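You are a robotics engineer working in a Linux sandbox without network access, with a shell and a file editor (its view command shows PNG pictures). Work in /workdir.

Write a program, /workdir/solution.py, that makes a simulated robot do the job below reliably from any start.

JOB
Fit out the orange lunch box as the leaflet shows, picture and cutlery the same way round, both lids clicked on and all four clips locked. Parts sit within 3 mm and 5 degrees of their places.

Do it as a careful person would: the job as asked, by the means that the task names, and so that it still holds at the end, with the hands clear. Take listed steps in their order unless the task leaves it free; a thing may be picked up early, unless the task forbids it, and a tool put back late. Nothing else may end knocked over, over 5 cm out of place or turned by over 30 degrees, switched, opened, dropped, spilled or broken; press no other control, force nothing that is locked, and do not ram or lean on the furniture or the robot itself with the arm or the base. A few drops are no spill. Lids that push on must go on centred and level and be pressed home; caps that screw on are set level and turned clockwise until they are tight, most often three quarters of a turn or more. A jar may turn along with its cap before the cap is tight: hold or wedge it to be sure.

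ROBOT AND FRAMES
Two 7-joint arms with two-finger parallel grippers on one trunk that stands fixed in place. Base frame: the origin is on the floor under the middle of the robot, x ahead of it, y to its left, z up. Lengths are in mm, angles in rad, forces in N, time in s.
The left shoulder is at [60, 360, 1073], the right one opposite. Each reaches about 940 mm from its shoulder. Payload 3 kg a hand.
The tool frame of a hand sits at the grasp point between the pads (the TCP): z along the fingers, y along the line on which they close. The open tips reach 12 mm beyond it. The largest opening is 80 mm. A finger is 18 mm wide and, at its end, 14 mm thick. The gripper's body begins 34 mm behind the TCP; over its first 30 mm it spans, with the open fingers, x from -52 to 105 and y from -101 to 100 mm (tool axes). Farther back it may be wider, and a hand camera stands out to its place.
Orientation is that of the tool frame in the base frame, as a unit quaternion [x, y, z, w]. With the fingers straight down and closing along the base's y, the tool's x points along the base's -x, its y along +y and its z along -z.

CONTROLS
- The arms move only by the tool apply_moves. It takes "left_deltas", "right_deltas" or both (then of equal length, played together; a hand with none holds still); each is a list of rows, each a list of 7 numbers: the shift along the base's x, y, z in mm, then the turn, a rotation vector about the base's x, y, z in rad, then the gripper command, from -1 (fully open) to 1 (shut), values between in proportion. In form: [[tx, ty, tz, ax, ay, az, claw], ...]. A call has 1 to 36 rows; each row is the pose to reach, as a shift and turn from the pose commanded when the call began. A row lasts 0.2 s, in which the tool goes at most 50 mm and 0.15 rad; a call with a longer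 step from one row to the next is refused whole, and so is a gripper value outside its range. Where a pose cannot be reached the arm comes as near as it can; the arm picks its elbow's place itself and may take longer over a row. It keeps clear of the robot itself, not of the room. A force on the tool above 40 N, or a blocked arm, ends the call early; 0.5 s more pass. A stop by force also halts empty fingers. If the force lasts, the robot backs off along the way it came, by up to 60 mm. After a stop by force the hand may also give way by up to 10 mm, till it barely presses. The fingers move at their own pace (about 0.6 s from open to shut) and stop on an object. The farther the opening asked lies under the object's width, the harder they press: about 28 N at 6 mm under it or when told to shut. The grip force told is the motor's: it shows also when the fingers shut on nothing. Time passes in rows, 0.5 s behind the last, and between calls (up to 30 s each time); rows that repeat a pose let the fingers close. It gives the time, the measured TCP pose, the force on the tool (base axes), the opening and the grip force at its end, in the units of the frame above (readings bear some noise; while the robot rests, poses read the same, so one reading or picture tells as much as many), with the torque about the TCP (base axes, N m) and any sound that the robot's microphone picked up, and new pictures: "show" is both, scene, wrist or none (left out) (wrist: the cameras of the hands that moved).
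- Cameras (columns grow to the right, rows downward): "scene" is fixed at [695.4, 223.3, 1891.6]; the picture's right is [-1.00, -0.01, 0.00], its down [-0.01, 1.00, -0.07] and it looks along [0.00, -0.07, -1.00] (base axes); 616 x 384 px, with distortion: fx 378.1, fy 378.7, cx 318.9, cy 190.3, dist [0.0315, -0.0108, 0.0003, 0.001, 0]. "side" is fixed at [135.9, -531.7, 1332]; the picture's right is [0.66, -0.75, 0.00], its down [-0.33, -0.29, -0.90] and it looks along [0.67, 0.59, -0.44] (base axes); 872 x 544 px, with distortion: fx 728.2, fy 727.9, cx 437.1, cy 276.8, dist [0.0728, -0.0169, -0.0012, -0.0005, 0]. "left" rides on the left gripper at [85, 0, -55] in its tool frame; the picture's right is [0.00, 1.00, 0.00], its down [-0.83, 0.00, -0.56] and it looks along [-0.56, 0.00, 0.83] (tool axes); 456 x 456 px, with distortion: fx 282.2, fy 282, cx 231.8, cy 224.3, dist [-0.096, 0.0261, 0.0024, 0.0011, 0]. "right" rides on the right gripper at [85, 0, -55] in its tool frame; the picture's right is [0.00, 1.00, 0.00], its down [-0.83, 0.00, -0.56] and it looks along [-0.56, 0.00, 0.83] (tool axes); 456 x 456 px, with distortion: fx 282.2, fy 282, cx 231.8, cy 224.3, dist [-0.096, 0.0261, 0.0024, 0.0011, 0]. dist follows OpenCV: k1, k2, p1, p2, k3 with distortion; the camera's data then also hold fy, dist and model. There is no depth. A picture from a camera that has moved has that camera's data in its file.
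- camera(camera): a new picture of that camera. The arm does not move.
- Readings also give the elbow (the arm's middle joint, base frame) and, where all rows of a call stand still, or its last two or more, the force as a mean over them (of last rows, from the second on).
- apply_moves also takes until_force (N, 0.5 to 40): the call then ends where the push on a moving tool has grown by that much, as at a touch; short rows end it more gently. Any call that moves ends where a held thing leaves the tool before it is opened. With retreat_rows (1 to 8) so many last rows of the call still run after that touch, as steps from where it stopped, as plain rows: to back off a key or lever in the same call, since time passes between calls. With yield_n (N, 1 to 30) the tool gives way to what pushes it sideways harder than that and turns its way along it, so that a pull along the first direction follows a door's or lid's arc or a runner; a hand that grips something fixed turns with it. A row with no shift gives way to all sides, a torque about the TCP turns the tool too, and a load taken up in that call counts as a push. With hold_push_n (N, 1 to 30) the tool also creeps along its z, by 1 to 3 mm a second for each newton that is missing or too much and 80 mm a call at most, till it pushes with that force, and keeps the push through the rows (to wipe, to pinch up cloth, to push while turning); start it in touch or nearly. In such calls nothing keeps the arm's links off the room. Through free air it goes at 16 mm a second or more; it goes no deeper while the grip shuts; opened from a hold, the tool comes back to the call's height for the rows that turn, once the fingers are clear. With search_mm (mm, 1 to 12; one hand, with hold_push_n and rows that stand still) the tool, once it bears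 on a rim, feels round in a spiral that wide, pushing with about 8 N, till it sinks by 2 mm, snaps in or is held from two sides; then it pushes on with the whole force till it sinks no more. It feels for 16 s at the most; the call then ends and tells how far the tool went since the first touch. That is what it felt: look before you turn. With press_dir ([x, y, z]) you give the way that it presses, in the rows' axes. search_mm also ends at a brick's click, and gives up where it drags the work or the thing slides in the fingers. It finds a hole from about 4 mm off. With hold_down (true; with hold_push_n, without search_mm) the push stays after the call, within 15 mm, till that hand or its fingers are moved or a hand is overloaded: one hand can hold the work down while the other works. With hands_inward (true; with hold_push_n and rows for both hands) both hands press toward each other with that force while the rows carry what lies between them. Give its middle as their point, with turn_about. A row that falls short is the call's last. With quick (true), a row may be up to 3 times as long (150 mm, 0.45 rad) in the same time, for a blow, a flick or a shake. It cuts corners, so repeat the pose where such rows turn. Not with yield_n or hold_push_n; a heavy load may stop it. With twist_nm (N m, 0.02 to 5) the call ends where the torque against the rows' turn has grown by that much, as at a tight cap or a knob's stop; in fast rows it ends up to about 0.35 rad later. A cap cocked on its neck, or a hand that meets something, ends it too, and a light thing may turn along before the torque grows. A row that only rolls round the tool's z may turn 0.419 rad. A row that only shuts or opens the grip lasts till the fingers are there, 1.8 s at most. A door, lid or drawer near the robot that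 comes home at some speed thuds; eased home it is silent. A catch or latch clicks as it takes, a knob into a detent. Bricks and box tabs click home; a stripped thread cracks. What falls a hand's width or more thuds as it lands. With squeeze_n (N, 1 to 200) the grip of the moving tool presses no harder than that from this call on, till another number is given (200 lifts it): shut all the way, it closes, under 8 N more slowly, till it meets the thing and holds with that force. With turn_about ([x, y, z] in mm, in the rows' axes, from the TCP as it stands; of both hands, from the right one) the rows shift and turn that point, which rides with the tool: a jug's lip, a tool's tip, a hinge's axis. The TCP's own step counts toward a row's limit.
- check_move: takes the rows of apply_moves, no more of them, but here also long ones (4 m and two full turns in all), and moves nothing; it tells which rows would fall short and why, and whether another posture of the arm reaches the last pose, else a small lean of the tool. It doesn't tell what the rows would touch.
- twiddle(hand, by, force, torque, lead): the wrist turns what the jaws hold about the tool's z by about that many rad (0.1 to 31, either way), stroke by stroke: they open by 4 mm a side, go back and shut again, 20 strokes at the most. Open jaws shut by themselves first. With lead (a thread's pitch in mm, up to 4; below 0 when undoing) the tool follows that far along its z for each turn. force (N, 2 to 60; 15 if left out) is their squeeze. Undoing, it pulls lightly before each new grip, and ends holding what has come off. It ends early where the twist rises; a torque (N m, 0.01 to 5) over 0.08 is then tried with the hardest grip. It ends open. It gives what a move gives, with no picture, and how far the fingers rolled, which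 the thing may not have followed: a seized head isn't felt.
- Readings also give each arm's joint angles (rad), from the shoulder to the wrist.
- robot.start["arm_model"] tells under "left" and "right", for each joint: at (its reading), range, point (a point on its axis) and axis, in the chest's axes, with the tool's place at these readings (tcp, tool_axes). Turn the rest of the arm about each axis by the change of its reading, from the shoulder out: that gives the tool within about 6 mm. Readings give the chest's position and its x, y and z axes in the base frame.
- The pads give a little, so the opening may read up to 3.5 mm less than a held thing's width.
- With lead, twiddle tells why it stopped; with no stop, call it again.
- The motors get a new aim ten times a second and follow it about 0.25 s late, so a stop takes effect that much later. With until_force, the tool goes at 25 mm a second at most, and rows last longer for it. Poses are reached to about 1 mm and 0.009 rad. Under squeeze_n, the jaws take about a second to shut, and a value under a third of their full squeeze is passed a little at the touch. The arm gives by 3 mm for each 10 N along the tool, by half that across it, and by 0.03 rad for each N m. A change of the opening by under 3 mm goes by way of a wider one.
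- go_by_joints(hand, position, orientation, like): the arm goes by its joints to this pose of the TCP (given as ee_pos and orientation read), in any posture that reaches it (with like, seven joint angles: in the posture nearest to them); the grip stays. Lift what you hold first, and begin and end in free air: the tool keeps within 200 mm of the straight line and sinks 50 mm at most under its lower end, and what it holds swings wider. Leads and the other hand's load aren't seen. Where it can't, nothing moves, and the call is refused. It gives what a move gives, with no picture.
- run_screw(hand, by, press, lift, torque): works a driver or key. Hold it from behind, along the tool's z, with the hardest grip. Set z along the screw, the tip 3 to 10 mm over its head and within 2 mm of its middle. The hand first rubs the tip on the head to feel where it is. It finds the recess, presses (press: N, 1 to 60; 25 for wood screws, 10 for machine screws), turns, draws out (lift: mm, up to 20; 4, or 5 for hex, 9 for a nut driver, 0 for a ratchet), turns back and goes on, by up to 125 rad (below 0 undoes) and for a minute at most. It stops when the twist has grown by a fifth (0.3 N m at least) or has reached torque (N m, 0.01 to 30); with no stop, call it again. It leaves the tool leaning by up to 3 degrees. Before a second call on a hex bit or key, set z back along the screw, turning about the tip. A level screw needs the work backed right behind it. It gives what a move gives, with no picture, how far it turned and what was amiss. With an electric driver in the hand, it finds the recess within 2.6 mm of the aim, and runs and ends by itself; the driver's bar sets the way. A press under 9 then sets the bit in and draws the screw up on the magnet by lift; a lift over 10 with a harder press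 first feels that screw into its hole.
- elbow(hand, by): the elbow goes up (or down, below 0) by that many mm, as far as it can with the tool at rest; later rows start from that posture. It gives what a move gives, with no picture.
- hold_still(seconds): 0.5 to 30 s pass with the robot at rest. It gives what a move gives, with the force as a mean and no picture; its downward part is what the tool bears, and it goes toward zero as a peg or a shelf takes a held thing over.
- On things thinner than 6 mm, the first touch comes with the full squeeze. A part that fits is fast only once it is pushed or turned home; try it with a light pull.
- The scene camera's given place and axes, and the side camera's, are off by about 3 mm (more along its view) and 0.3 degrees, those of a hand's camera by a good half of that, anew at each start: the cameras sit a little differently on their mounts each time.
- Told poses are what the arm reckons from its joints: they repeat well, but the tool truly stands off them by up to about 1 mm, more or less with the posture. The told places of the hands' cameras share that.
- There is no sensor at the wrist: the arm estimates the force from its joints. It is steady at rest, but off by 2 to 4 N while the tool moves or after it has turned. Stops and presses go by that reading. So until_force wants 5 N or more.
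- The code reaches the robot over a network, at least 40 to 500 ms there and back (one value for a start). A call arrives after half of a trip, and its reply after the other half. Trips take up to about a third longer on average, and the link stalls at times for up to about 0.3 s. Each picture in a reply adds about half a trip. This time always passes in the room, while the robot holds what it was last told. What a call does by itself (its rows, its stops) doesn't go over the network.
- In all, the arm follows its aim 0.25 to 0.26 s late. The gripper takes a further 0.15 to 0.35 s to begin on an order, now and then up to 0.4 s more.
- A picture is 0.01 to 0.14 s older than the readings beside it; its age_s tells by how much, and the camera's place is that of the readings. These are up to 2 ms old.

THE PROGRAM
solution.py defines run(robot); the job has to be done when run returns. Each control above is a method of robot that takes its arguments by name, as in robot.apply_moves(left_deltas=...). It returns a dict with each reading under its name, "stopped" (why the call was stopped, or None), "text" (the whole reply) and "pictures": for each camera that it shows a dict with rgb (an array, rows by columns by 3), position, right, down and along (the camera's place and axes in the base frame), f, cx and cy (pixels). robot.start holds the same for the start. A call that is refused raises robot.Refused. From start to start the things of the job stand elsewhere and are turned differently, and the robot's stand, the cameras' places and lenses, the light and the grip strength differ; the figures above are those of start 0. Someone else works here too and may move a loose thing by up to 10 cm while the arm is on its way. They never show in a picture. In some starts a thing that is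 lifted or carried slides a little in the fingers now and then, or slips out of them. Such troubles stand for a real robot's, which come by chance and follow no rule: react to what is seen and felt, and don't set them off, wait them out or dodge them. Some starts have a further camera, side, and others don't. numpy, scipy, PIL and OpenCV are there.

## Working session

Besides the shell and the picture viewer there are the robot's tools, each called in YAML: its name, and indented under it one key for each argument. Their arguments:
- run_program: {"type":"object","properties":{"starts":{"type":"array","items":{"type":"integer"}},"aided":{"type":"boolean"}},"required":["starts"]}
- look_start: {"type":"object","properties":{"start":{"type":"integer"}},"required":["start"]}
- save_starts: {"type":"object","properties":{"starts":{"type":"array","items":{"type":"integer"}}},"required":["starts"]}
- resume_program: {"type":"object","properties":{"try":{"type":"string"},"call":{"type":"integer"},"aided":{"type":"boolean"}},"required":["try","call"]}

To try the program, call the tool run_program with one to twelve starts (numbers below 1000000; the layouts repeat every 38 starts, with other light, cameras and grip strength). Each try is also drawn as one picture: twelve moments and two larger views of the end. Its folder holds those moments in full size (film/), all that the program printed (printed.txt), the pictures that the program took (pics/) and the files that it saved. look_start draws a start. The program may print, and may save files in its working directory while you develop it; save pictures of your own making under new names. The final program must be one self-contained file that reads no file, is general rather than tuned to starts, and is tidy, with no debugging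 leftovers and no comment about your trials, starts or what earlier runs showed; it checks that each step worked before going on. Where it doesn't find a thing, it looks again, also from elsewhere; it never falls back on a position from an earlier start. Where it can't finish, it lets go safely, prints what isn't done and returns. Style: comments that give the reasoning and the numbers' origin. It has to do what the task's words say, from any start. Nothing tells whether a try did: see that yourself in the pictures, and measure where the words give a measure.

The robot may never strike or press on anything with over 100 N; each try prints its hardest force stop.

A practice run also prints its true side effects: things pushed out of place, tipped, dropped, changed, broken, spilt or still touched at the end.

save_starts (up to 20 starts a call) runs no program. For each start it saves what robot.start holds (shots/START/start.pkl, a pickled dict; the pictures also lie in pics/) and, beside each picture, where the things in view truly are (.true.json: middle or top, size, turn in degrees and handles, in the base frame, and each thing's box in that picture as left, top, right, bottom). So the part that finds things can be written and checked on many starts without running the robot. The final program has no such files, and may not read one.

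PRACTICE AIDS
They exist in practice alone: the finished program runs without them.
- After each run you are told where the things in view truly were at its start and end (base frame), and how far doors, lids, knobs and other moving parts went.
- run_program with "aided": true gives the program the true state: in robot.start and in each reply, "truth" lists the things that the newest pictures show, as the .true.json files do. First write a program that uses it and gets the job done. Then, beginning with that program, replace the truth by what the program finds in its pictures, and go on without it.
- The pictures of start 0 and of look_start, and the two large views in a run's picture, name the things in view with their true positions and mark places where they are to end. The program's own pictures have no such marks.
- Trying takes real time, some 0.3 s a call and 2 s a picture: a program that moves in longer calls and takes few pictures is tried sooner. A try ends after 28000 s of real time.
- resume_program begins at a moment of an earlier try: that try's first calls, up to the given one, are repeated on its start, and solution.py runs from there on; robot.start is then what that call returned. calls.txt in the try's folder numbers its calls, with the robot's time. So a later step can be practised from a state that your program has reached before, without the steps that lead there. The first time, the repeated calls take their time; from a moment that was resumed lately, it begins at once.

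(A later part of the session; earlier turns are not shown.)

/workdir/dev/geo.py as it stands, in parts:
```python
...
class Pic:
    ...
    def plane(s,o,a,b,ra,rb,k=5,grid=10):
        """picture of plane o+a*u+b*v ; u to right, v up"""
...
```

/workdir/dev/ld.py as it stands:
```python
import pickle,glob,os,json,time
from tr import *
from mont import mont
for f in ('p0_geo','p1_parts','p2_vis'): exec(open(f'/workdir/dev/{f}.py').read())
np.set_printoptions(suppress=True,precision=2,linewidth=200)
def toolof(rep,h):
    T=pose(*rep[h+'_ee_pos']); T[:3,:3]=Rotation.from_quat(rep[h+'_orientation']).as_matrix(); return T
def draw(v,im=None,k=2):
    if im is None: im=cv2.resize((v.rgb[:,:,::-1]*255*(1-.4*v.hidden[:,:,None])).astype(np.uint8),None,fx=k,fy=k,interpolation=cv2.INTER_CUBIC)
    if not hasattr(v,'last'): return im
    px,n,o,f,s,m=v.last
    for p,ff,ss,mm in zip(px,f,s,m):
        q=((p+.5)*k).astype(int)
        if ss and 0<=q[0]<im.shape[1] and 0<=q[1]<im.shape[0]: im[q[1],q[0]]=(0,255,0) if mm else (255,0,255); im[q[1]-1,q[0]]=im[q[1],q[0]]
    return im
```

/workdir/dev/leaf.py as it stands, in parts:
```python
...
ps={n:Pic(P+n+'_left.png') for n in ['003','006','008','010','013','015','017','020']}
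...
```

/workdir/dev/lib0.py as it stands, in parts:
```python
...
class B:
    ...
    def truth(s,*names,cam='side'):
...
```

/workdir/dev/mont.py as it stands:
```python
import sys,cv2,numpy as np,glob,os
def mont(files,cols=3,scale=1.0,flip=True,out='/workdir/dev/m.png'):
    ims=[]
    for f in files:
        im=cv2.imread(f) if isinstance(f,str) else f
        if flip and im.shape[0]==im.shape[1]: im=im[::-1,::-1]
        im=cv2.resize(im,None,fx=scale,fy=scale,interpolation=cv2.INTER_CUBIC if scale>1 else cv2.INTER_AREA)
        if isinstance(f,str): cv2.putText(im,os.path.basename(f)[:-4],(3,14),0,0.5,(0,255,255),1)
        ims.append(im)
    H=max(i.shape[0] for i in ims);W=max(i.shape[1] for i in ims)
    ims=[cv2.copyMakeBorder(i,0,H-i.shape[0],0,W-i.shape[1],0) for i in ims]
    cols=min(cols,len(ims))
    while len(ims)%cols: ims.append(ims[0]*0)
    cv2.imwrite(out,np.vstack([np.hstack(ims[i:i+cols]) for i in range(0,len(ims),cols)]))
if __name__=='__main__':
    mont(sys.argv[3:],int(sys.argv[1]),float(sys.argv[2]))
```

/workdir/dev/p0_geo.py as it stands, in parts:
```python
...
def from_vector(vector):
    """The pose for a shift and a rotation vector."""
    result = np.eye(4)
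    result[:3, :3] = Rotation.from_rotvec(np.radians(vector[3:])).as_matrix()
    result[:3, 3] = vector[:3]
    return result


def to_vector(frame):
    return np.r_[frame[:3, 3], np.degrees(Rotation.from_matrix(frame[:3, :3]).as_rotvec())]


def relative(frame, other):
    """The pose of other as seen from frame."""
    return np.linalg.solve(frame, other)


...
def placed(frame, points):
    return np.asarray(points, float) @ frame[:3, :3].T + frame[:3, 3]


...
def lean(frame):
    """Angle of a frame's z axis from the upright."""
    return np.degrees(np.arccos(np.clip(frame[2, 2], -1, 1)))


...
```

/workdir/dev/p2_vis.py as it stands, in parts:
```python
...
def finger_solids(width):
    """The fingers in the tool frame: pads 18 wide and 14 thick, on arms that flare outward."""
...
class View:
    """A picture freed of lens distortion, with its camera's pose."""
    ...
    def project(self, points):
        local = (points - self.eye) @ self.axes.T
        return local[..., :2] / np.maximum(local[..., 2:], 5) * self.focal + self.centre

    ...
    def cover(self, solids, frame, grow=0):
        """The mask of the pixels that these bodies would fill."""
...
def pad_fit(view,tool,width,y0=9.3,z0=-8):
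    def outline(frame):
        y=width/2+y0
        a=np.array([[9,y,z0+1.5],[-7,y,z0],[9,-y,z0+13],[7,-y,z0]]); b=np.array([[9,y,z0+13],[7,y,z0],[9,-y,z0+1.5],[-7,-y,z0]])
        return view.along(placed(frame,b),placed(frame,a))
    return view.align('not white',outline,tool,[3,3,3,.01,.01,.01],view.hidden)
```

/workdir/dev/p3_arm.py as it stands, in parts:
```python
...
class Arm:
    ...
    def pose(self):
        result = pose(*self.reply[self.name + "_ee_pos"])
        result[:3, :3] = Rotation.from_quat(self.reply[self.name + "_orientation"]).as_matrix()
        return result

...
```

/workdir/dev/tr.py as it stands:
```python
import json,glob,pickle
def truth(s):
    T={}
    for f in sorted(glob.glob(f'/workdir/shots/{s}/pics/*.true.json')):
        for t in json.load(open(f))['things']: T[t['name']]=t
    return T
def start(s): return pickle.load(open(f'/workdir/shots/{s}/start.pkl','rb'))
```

```bash
cd /workdir/dev; cat > bundle.py <<'E'
from ld import *
from scipy.optimize import least_squares
from scipy.sparse import lil_matrix
import copy
NOM=dict(box=(0,0,769),lid=(-10,250,794),divider=(-5,-160,769),spoon=(-38,-285,781),fork=(-80,-285,781))
USE={'box':['box'],'lid':['lid'],'div':['divider'],'cut':['spoon','fork'],'survey':['spoon','fork','tub','tublid'],'pickle tub':['tub'],'pickle tub lid':['tublid']}
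V={('dim',n):np.array(p,float) for n,p in DIM.items()}; SIG={k:np.full(len(v),3.) for k,v in V.items()}
OBS=[];POSE={};PAD={}
for s in (2,5,22,8):
    st,REC=pickle.load(open(f'../runs/014_start{s}/rec.pkl','rb')); TT=truth(s)
    X,Y,_=TT['orange lunch box']['centre']
    for n,p in NOM.items(): POSE[s,n]=pose(X+p[0],Y+p[1],p[2]); V[s,n]=np.zeros(6); SIG[s,n]=np.array([.05,.05,.3,.05,.05,.05])
    for n,k,hh in(('tub','pickle tub',16),('tublid','pickle tub lid',6)):
        POSE[s,n]=pose(*TT[k]['centre'],TT[k]['yaw']+90)@pose(z=-hh); V[s,n]=np.zeros(6); SIG[s,n]=np.full(6,10.)
    for h,tag,rep,r in REC:
        T=toolof(rep,h); v=View(r['pictures'][h],placed(T,CAMERA_AT))
        e=-relative(T,pad_fit(v,T,80,9.3,-4.5)[0])[:3,3]; PAD.setdefault((s,h),[]).append(e)
        if (s,h) not in V: V[s,h]=np.r_[e,np.zeros(6)]; SIG[s,h]=np.r_[9,9,9,.3,.3,.3,1,1,1]
        v.eye=placed(T,CAMERA_AT+e); v.hidden|=v.cover(finger_solids(80),T,3)
        vk=(s,'v',rep['t']); V[vk]=np.zeros(3); SIG[vk]=np.full(3,.2)
        for n in USE[tag]:
            P,q,vis=v.fit(mk(n,DIM[n]),POSE[s,n],[3,3,3,1,1,1] if n in NOM else [5,5,5,9,9,5])
            if q<.6: print(s,h,tag,n,q,vis); continue
            if n not in NOM: POSE[s,n]=P
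            px,nn,o,f,se,m=v.last; pts=(px+o[:,None]*nn)[f][::2]
            v2=copy.copy(v); v2.rgb=None; v2.scores=None
            OBS.append((s,h,n,T,v2,v.axes.copy(),pts,vk))
keys=list(V); idx={};i=0
for k in keys: idx[k]=slice(i,i+len(V[k])); i+=len(V[k])
x0=np.concatenate([V[k] for k in keys]); sg=np.concatenate([SIG[k] for k in keys])
def one(x,ob):
    s,h,n,T,v,A,pts,vk=ob; c=x[idx[s,h]]
    v.eye=placed(T,CAMERA_AT+c[:3])+c[6:]+x[idx[vk]]; v.axes=from_vector(np.r_[0,0,0,c[3:6]])[:3,:3]@A
    P=POSE[s,n]@from_vector(x[idx[s,n]]); D=[]
    for so in mk(n,x[idx['dim',n]]).solids:
        uv=v.project(placed(P,so)); uv=uv[cv2.convexHull(np.float32(uv),returnPoints=False)[:,0]]
        w=np.roll(uv,-1,0)-uv; nn=w[:,::-1]*[1,-1]/np.linalg.norm(w,axis=1)[:,None]
        D.append((pts@nn.T-(nn*uv).sum(1)).max(1))
    return np.min(D,0)
def res(x):
    R=[]
    for ob in OBS:
        r=one(x,ob); R.append(np.sign(r)*np.sqrt(np.log1p((r/.7)**2))*.7*np.sqrt(150/len(r)))
    return np.concatenate(R+[(x-x0)/sg])
N=len(res(x0)); S=lil_matrix((N,len(x0)));i=0
for s,h,n,T,v,A,pts,vk in OBS:
    for k in((s,h),(s,n),('dim',n),vk): S[i:i+len(pts),idx[k]]=1
    i+=len(pts)
for j in range(len(x0)): S[i+j,j]=1
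from scipy.optimize._numdiff import approx_derivative
x=x0.copy()
for it in range(14):
    J=approx_derivative(res,x,sparsity=S,method='2-point',abs_step=1e-3); r=res(x)
    x=x-.7*np.linalg.solve((J.T@J).toarray(),J.T@r)
print((r**2).sum())
for n in DIM: print(n,x[idx['dim',n]],'rms',np.median(np.abs(np.concatenate([one(x,o) for o in OBS if o[2]==n]))).round(2), 'z',[x[idx[s,n]][2].round(1) for s in(2,5,22,8)] if n in NOM else '')
for k in PAD: print(k,x[idx[k]],'pad-bundle',np.mean(PAD[k],0)-x[idx[k]][:3],'sd',np.std(PAD[k],0))
for s in(2,5,22,8):
    for n,k,hh in(('tub','pickle tub',16),('tublid','pickle tub lid',6)):
        P=POSE[s,n]@from_vector(x[idx[s,n]]); print(s,n,placed(P,[0,0,hh])-truth(s)[k]['centre'],lean(P).round(1),truth(s)[k]['tilt'])
E
time python3 bundle.py
```

```text
1661.5349632698994
box [ 62.35 101.26  29.45  42.84  43.96  53.75  51.    17.  ] rms 0.13 z [np.float64(0.1), np.float64(0.0), np.float64(-0.2), np.float64(0.0)]
lid [53.11 92.07 20.09  8.35] rms 0.1 z [np.float64(-0.0), np.float64(-0.0), np.float64(-0.0), np.float64(0.1)]
tub [36.66 25.61 12.41 34.37 23.44 10.39] rms 0.26 z 
tublid [37.83 26.85 13.87  3.84 11.63] rms 0.09 z 
divider [50.53  1.51 45.23] rms 0.11 z [np.float64(-0.3), np.float64(-0.4), np.float64(-0.3), np.float64(-0.4)]
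spoon [  4.77   3.55  14.09  12.21  16.49   5.11 -29.36] rms 0.15 z [np.float64(-0.3), np.float64(-0.2), np.float64(-0.2), np.float64(-0.2)]
fork [  4.64   3.1   13.95 -12.31  10.5  -21.65   9.3    1.52] rms 0.26 z [np.float64(0.5), np.float64(0.6), np.float64(0.7), np.float64(0.5)]
(2, 'left') [-0.01 -0.37  0.67  0.24 -0.16  0.03  0.28 -0.13  0.12] pad-bundle [-0.02  0.35 -0.82] sd [0.05 0.11 0.08]
(2, 'right') [ 0.4   1.   -0.1  -0.04  0.1  -0.22 -0.14 -1.    0.04] pad-bundle [ 0.22 -0.66 -0.95] sd [0.05 0.11 0.07]
(5, 'left') [ 0.5   0.75  0.01 -0.21 -0.23 -0.04  0.61  0.83  0.17] pad-bundle [0.17 0.64 0.48] sd [0.05 0.11 0.07]
(5, 'right') [-0.06  0.63  0.68  0.06  0.06  0.28  0.18 -0.39  0.06] pad-bundle [-0.3  -0.   -0.78] sd [0.04 0.14 0.08]
(22, 'left') [-0.83  0.58  1.79  0.   -0.12  0.22  0.22  0.33  0.01] pad-bundle [ 0.3   0.4  -0.58] sd [0.05 0.1  0.06]
(22, 'right') [-2.08  0.36  2.12 -0.04  0.02  0.01 -0.48 -0.66  0.05] pad-bundle [ 0.62  0.19 -1.2 ] sd [0.02 0.11 0.05]
(8, 'left') [ 1.33 -0.2   1.19  0.02 -0.06 -0.03  0.01  0.23 -0.05] pad-bundle [ 0.33  0.12 -0.58] sd [0.04 0.11 0.04]
(8, 'right') [-2.25 -1.46  1.14  0.09 -0.03  0.03 -0.24 -0.28  0.13] pad-bundle [ 0.06  0.2  -0.69] sd [0.03 0.09 0.06]
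2 tub [ 0.03 -0.45 -0.67] 0.6 0
2 tublid [-0.03  0.06 -0.85] 11.7 12
5 tub [-0.44 -0.09 -0.48] 11.2 11
5 tublid [-0.28  0.18 -0.95] 10.0 10
22 tub [-0.39 -0.89 -0.03] 10.9 12
22 tublid [ 0.03 -0.17 -0.1 ] 12.0 12
8 tub [-0.74 -0.3  -0.08] 1.1 0
8 tublid [-0.17 -0.14 -0.64] 0.2 0
real	0m26.844s
user	0m26.906s
sys	0m0.316s
```

```bash
cd /workdir/dev; cat > t.py <<'E'
from ld import *
DIM.update(box=[62.35,101.26,29.45,42.8,44,57,51,17],tub=[36.66,25.61,12.41,34.37,23.44,10.39],fork=[4.64,3.1,13.95,-12.31,10.5,-21.65,9.3,1.52])
ims=[]
def show(s,i,n,P,c=None,k=4,r=55):
    st,REC=pickle.load(open(f'../runs/014_start{s}/rec.pkl','rb')); TT=truth(s); X,Y,_=TT['orange lunch box']['centre']
    h,tag,rep,rr=REC[i];T=toolof(rep,h); v=View(rr['pictures'][h],placed(T,CAMERA_AT))
    e=-relative(T,pad_fit(v,T,80,9.3,-4.1)[0])[:3,3]; v.eye=placed(T,CAMERA_AT+e); v.hidden|=v.cover(finger_solids(80),T,3)
    P0=pose(X,Y)@P; P,q,vis=v.fit(mk(n,DIM[n]),P0,[.3,.3,.3,.1,.1,.1]); print(n,q,vis,to_vector(relative(P0,P)))
    im=cv2.copyMakeBorder(draw(v,k=k),400,400,400,400,0); u=(v.project(placed(P,c))*k).astype(int)+400; ims.append(im[u[1]-220:u[1]+220,u[0]-220:u[0]+220])
show(2,4,'box',pose(z=769),[30,-95,45]);show(22,4,'box',pose(z=769),[30,-95,45]);show(5,5,'box',pose(z=769),[55,0,45],k=2)
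show(5,12,'box',pose(z=769),[-30,-95,25],k=3);show(5,18,'tub',pose(64,-403,781,-17)@pose(z=-16),[0,0,16],k=2);show(2,18,'tub',pose(36,-235,769),[0,0,16],k=3)
mont(ims,3,1)
E
python3 t.py
```

```text
box 0.7684964200477327 0.9501133786848073 [-0.02  0.12  0.25  0.04 -0.   -0.03]
box 0.8456057007125891 0.9439461883408071 [ 0.33  0.13  0.01  0.    0.01 -0.14]
box 0.9135802469135802 0.9135338345864662 [-0.28 -0.74 -0.8  -0.03  0.02 -0.05]
box 0.2663316582914573 0.4189473684210526 [-0.44 -0.04 -0.14  0.04 -0.05 -0.06]
tub 0.5269461077844312 1.0 [-0.42  0.12 -0.21 -0.   -0.   -0.  ]
tub 0.9532163742690059 1.0 [-0.    0.1  -0.01 -0.02 -0.    0.02]
```

View /workdir/dev/m.png

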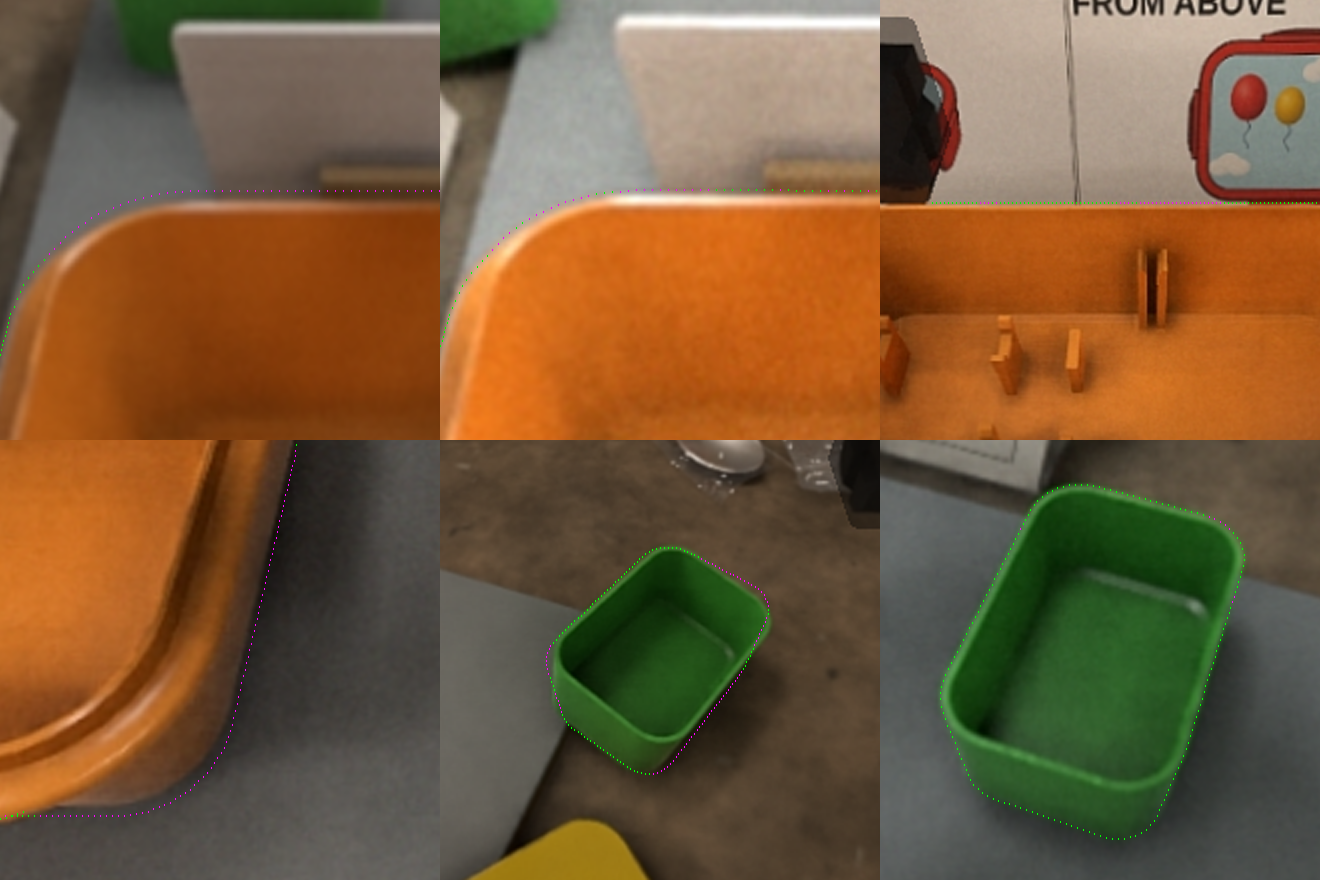

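```bash
cd /workdir/dev; cat leaf.py; cat >> ld.py <<'E'
def getview(s,i):
    st,REC=pickle.load(open(f'/workdir/runs/014_start{s}/rec.pkl','rb')); X,Y,_=truth(s)['orange lunch box']['centre']
    h,tag,rep,rr=REC[i];T=toolof(rep,h); v=View(rr['pictures'][h],placed(T,CAMERA_AT))
    e=-relative(T,pad_fit(v,T,80,9.3,-4.1)[0])[:3,3]; v.eye=placed(T,CAMERA_AT+e); v.hidden|=v.cover(finger_solids(80),T,3)
    return v,pose(X,Y,769)
def rect(v,P,z,ys,xs,k=10,grid=5):
    y=np.arange(ys[1],ys[0],-1/k);x=np.arange(xs[1],xs[0],-1/k); G=np.stack([*np.meshgrid(x,y,indexing='ij'),np.full((len(x),len(y)),z)],-1)
    im=np.ascontiguousarray((np.clip(cv2.remap(v.rgb,v.project(placed(P,G)).astype(np.float32),None,cv2.INTER_CUBIC),0,1)[:,:,::-1]*255).astype(np.uint8))
    for gy in range(int(np.ceil(ys[0]/grid))*grid,int(ys[1]),grid):
        if gy%10==0: cv2.putText(im,str(gy),(int((ys[1]-gy)*k)-8,10),0,.35,(255,255,255))
        for gx in range(int(np.ceil(xs[0]/grid))*grid,int(xs[1]),grid):
            cv2.circle(im,(int(round((ys[1]-gy)*k)),int(round((xs[1]-gx)*k))),1,(255,255,0),-1)
            if gx%10==0: cv2.putText(im,str(gx),(0,int((xs[1]-gx)*k)+3),0,.35,(255,255,255))
    return im
E
cat > t.py <<'E'
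from ld import *
box=mk('box',[62.35,101.26,29.45,42.8,44,55.3,49,17]);ims=[]
v,P=getview(5,5);P=v.fit(box,P,[2,2,.5,.1,.1,1])[0]
ims+=[rect(v,P,3,(-35,0),(25,65)),rect(v,P,30,(-35,0),(25,65)),rect(v,P,30,(-35,0),(-65,-25)),rect(v,P,24,(0,40),(-40,0))]
v,P=getview(5,4);P=v.fit(box,P,[2,2,.5,.1,.1,1])[0]
ims+=[rect(v,P,24,(50,85),(-40,0)),rect(v,P,24,(50,85),(0,40)),rect(v,P,24,(0,40),(-40,0)),rect(v,P,24,(0,40),(0,40))]
mont(ims,4,1,flip=False)
E
python3 t.py
```

```text
from geo import *
from scipy.optimize import minimize
P='../runs/004_start10/pics/'
ps={n:Pic(P+n+'_left.png') for n in ['003','006','008','010','013','015','017','020']}
def pl(q):
    a=np.radians(q[1]); up=np.array([np.cos(a),0,np.sin(a)]); return np.array([q[0],149,920.]),up
def cost(q):
    o,up=pl(q); c=0
    for a,b,ra in [('006','008',(-140,-50)),('008','010',(-50,50)),('015','017',(-50,50))]:
        A=[cv2.cvtColor(ps[n].plane(o,[0,-1,0],up,ra,(-70,30),1.5,0),6).astype(np.float32) for n in (a,b)]
        A=[cv2.GaussianBlur(x,(0,0),1.5)-cv2.GaussianBlur(x,(0,0),12) for x in A]
        c-=np.corrcoef(A[0].ravel(),A[1].ravel())[0,1]
    return c
best=min(((cost([x,a]),x,a) for x in range(850,890,4) for a in range(55,70,4)))
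r=minimize(cost,best[1:],method='Nelder-Mead'); print(r.x,r.fun)
o,up=pl(r.x)
ims=[]
for n,ra,rb in [('006',(-205,-100),(-15,65)),('008',(-105,0),(-15,65)),('010',(-3,102),(-15,65)),('013',(97,202),(-15,65)),('020',(-205,-100),(-100,-20)),('017',(-105,0),(-100,-20))]:
    im=ps[n].plane(o,[0,-1,0],up,ra,rb,9,0); im=np.clip(im*1.45,0,255).astype(np.uint8)
    cv2.imwrite('panel%d.png'%(len(ims)+1),im); ims.append(im)
cv2.imwrite('m.png',np.vstack([np.hstack(ims[1:3]),np.hstack(ims[3:5])]))
```

View /workdir/dev/m.png

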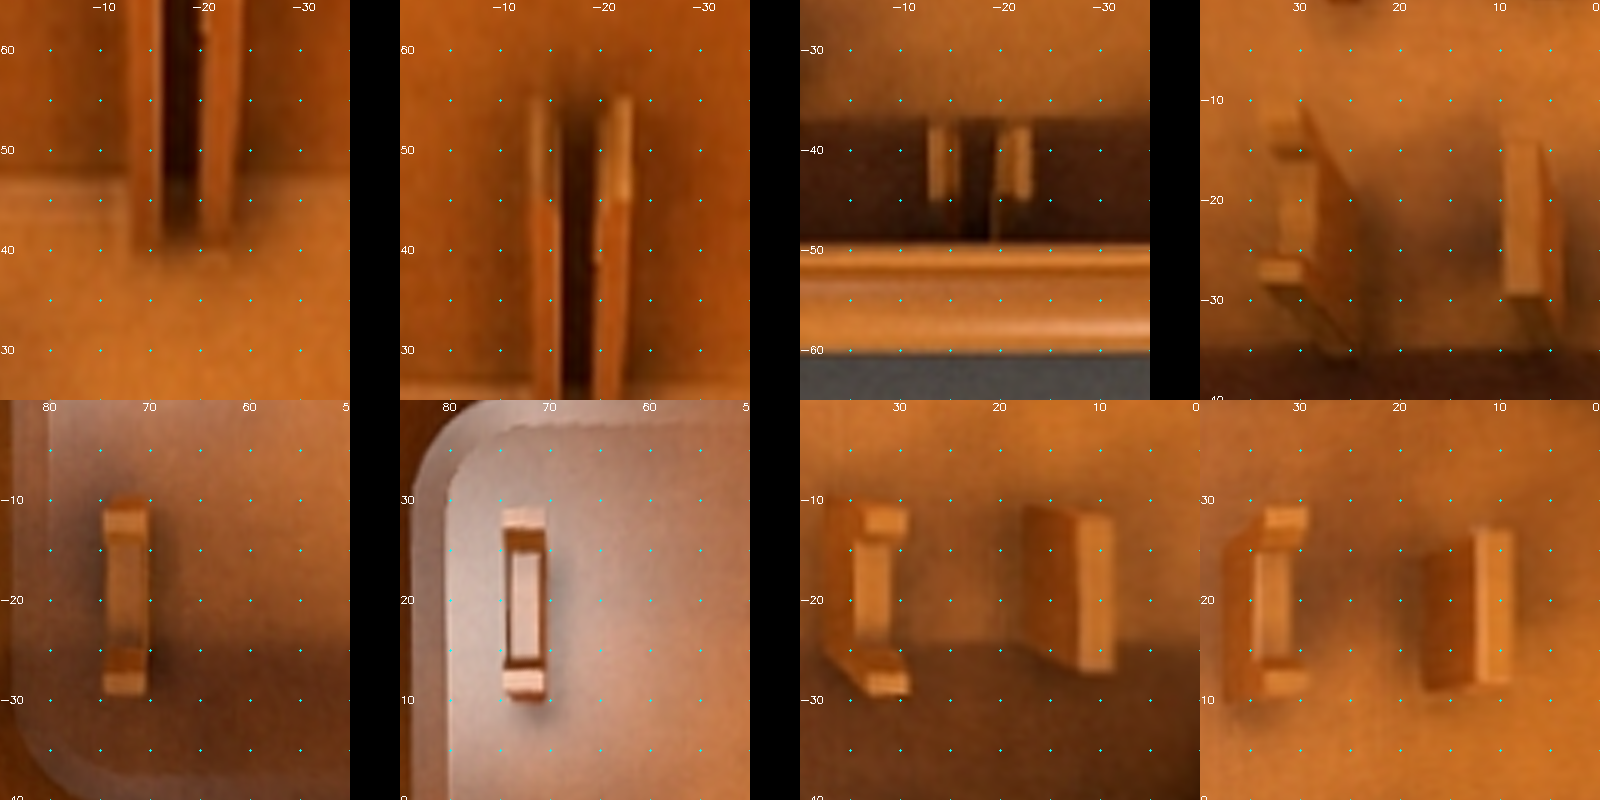

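```bash
cd /workdir/dev; cat > t.py <<'E'
from ld import *
sp=mk('spoon',[4.77,3.55,14.6,12.2,16.3,5.1,-29.2]);ims=[]
for i in (16,17):
  v,P=getview(5,i);P=v.fit(sp,P@pose(-38,-285,12),[2,2,.3,.1,.1,1])[0]
  ims+=[rect(v,P,5,(-50,50),(-15,15),k=14)]
mont(ims,1,1,flip=False,out='m1.png')
from geo import Pic
# leaflet: fit a parallel projection to the box outline, then shift each part
from scipy.optimize import minimize
exec(open('leaf.py').read().split('ims=[]')[0])
ims=[]
for n,ra,rb in [('010',(-3,102),(-15,65)),('013',(97,202),(-15,65)),('020',(-205,-100),(-100,-20)),('015',(-205,-100),(-100,-20))]:
    im=ps[n].plane(o,[0,-1,0],up,ra,rb,8,0); im=np.clip(im*1.45,0,255).astype(np.uint8)
    for x in range(0,840,20): cv2.line(im,(x,300),(x,304+6*(x%100==0)),(255,0,0))
    ims.append(im)
mont(ims,2,1,flip=False)
E
python3 t.py
```

```text
[868.04  59.74] -2.6093494107770727
```

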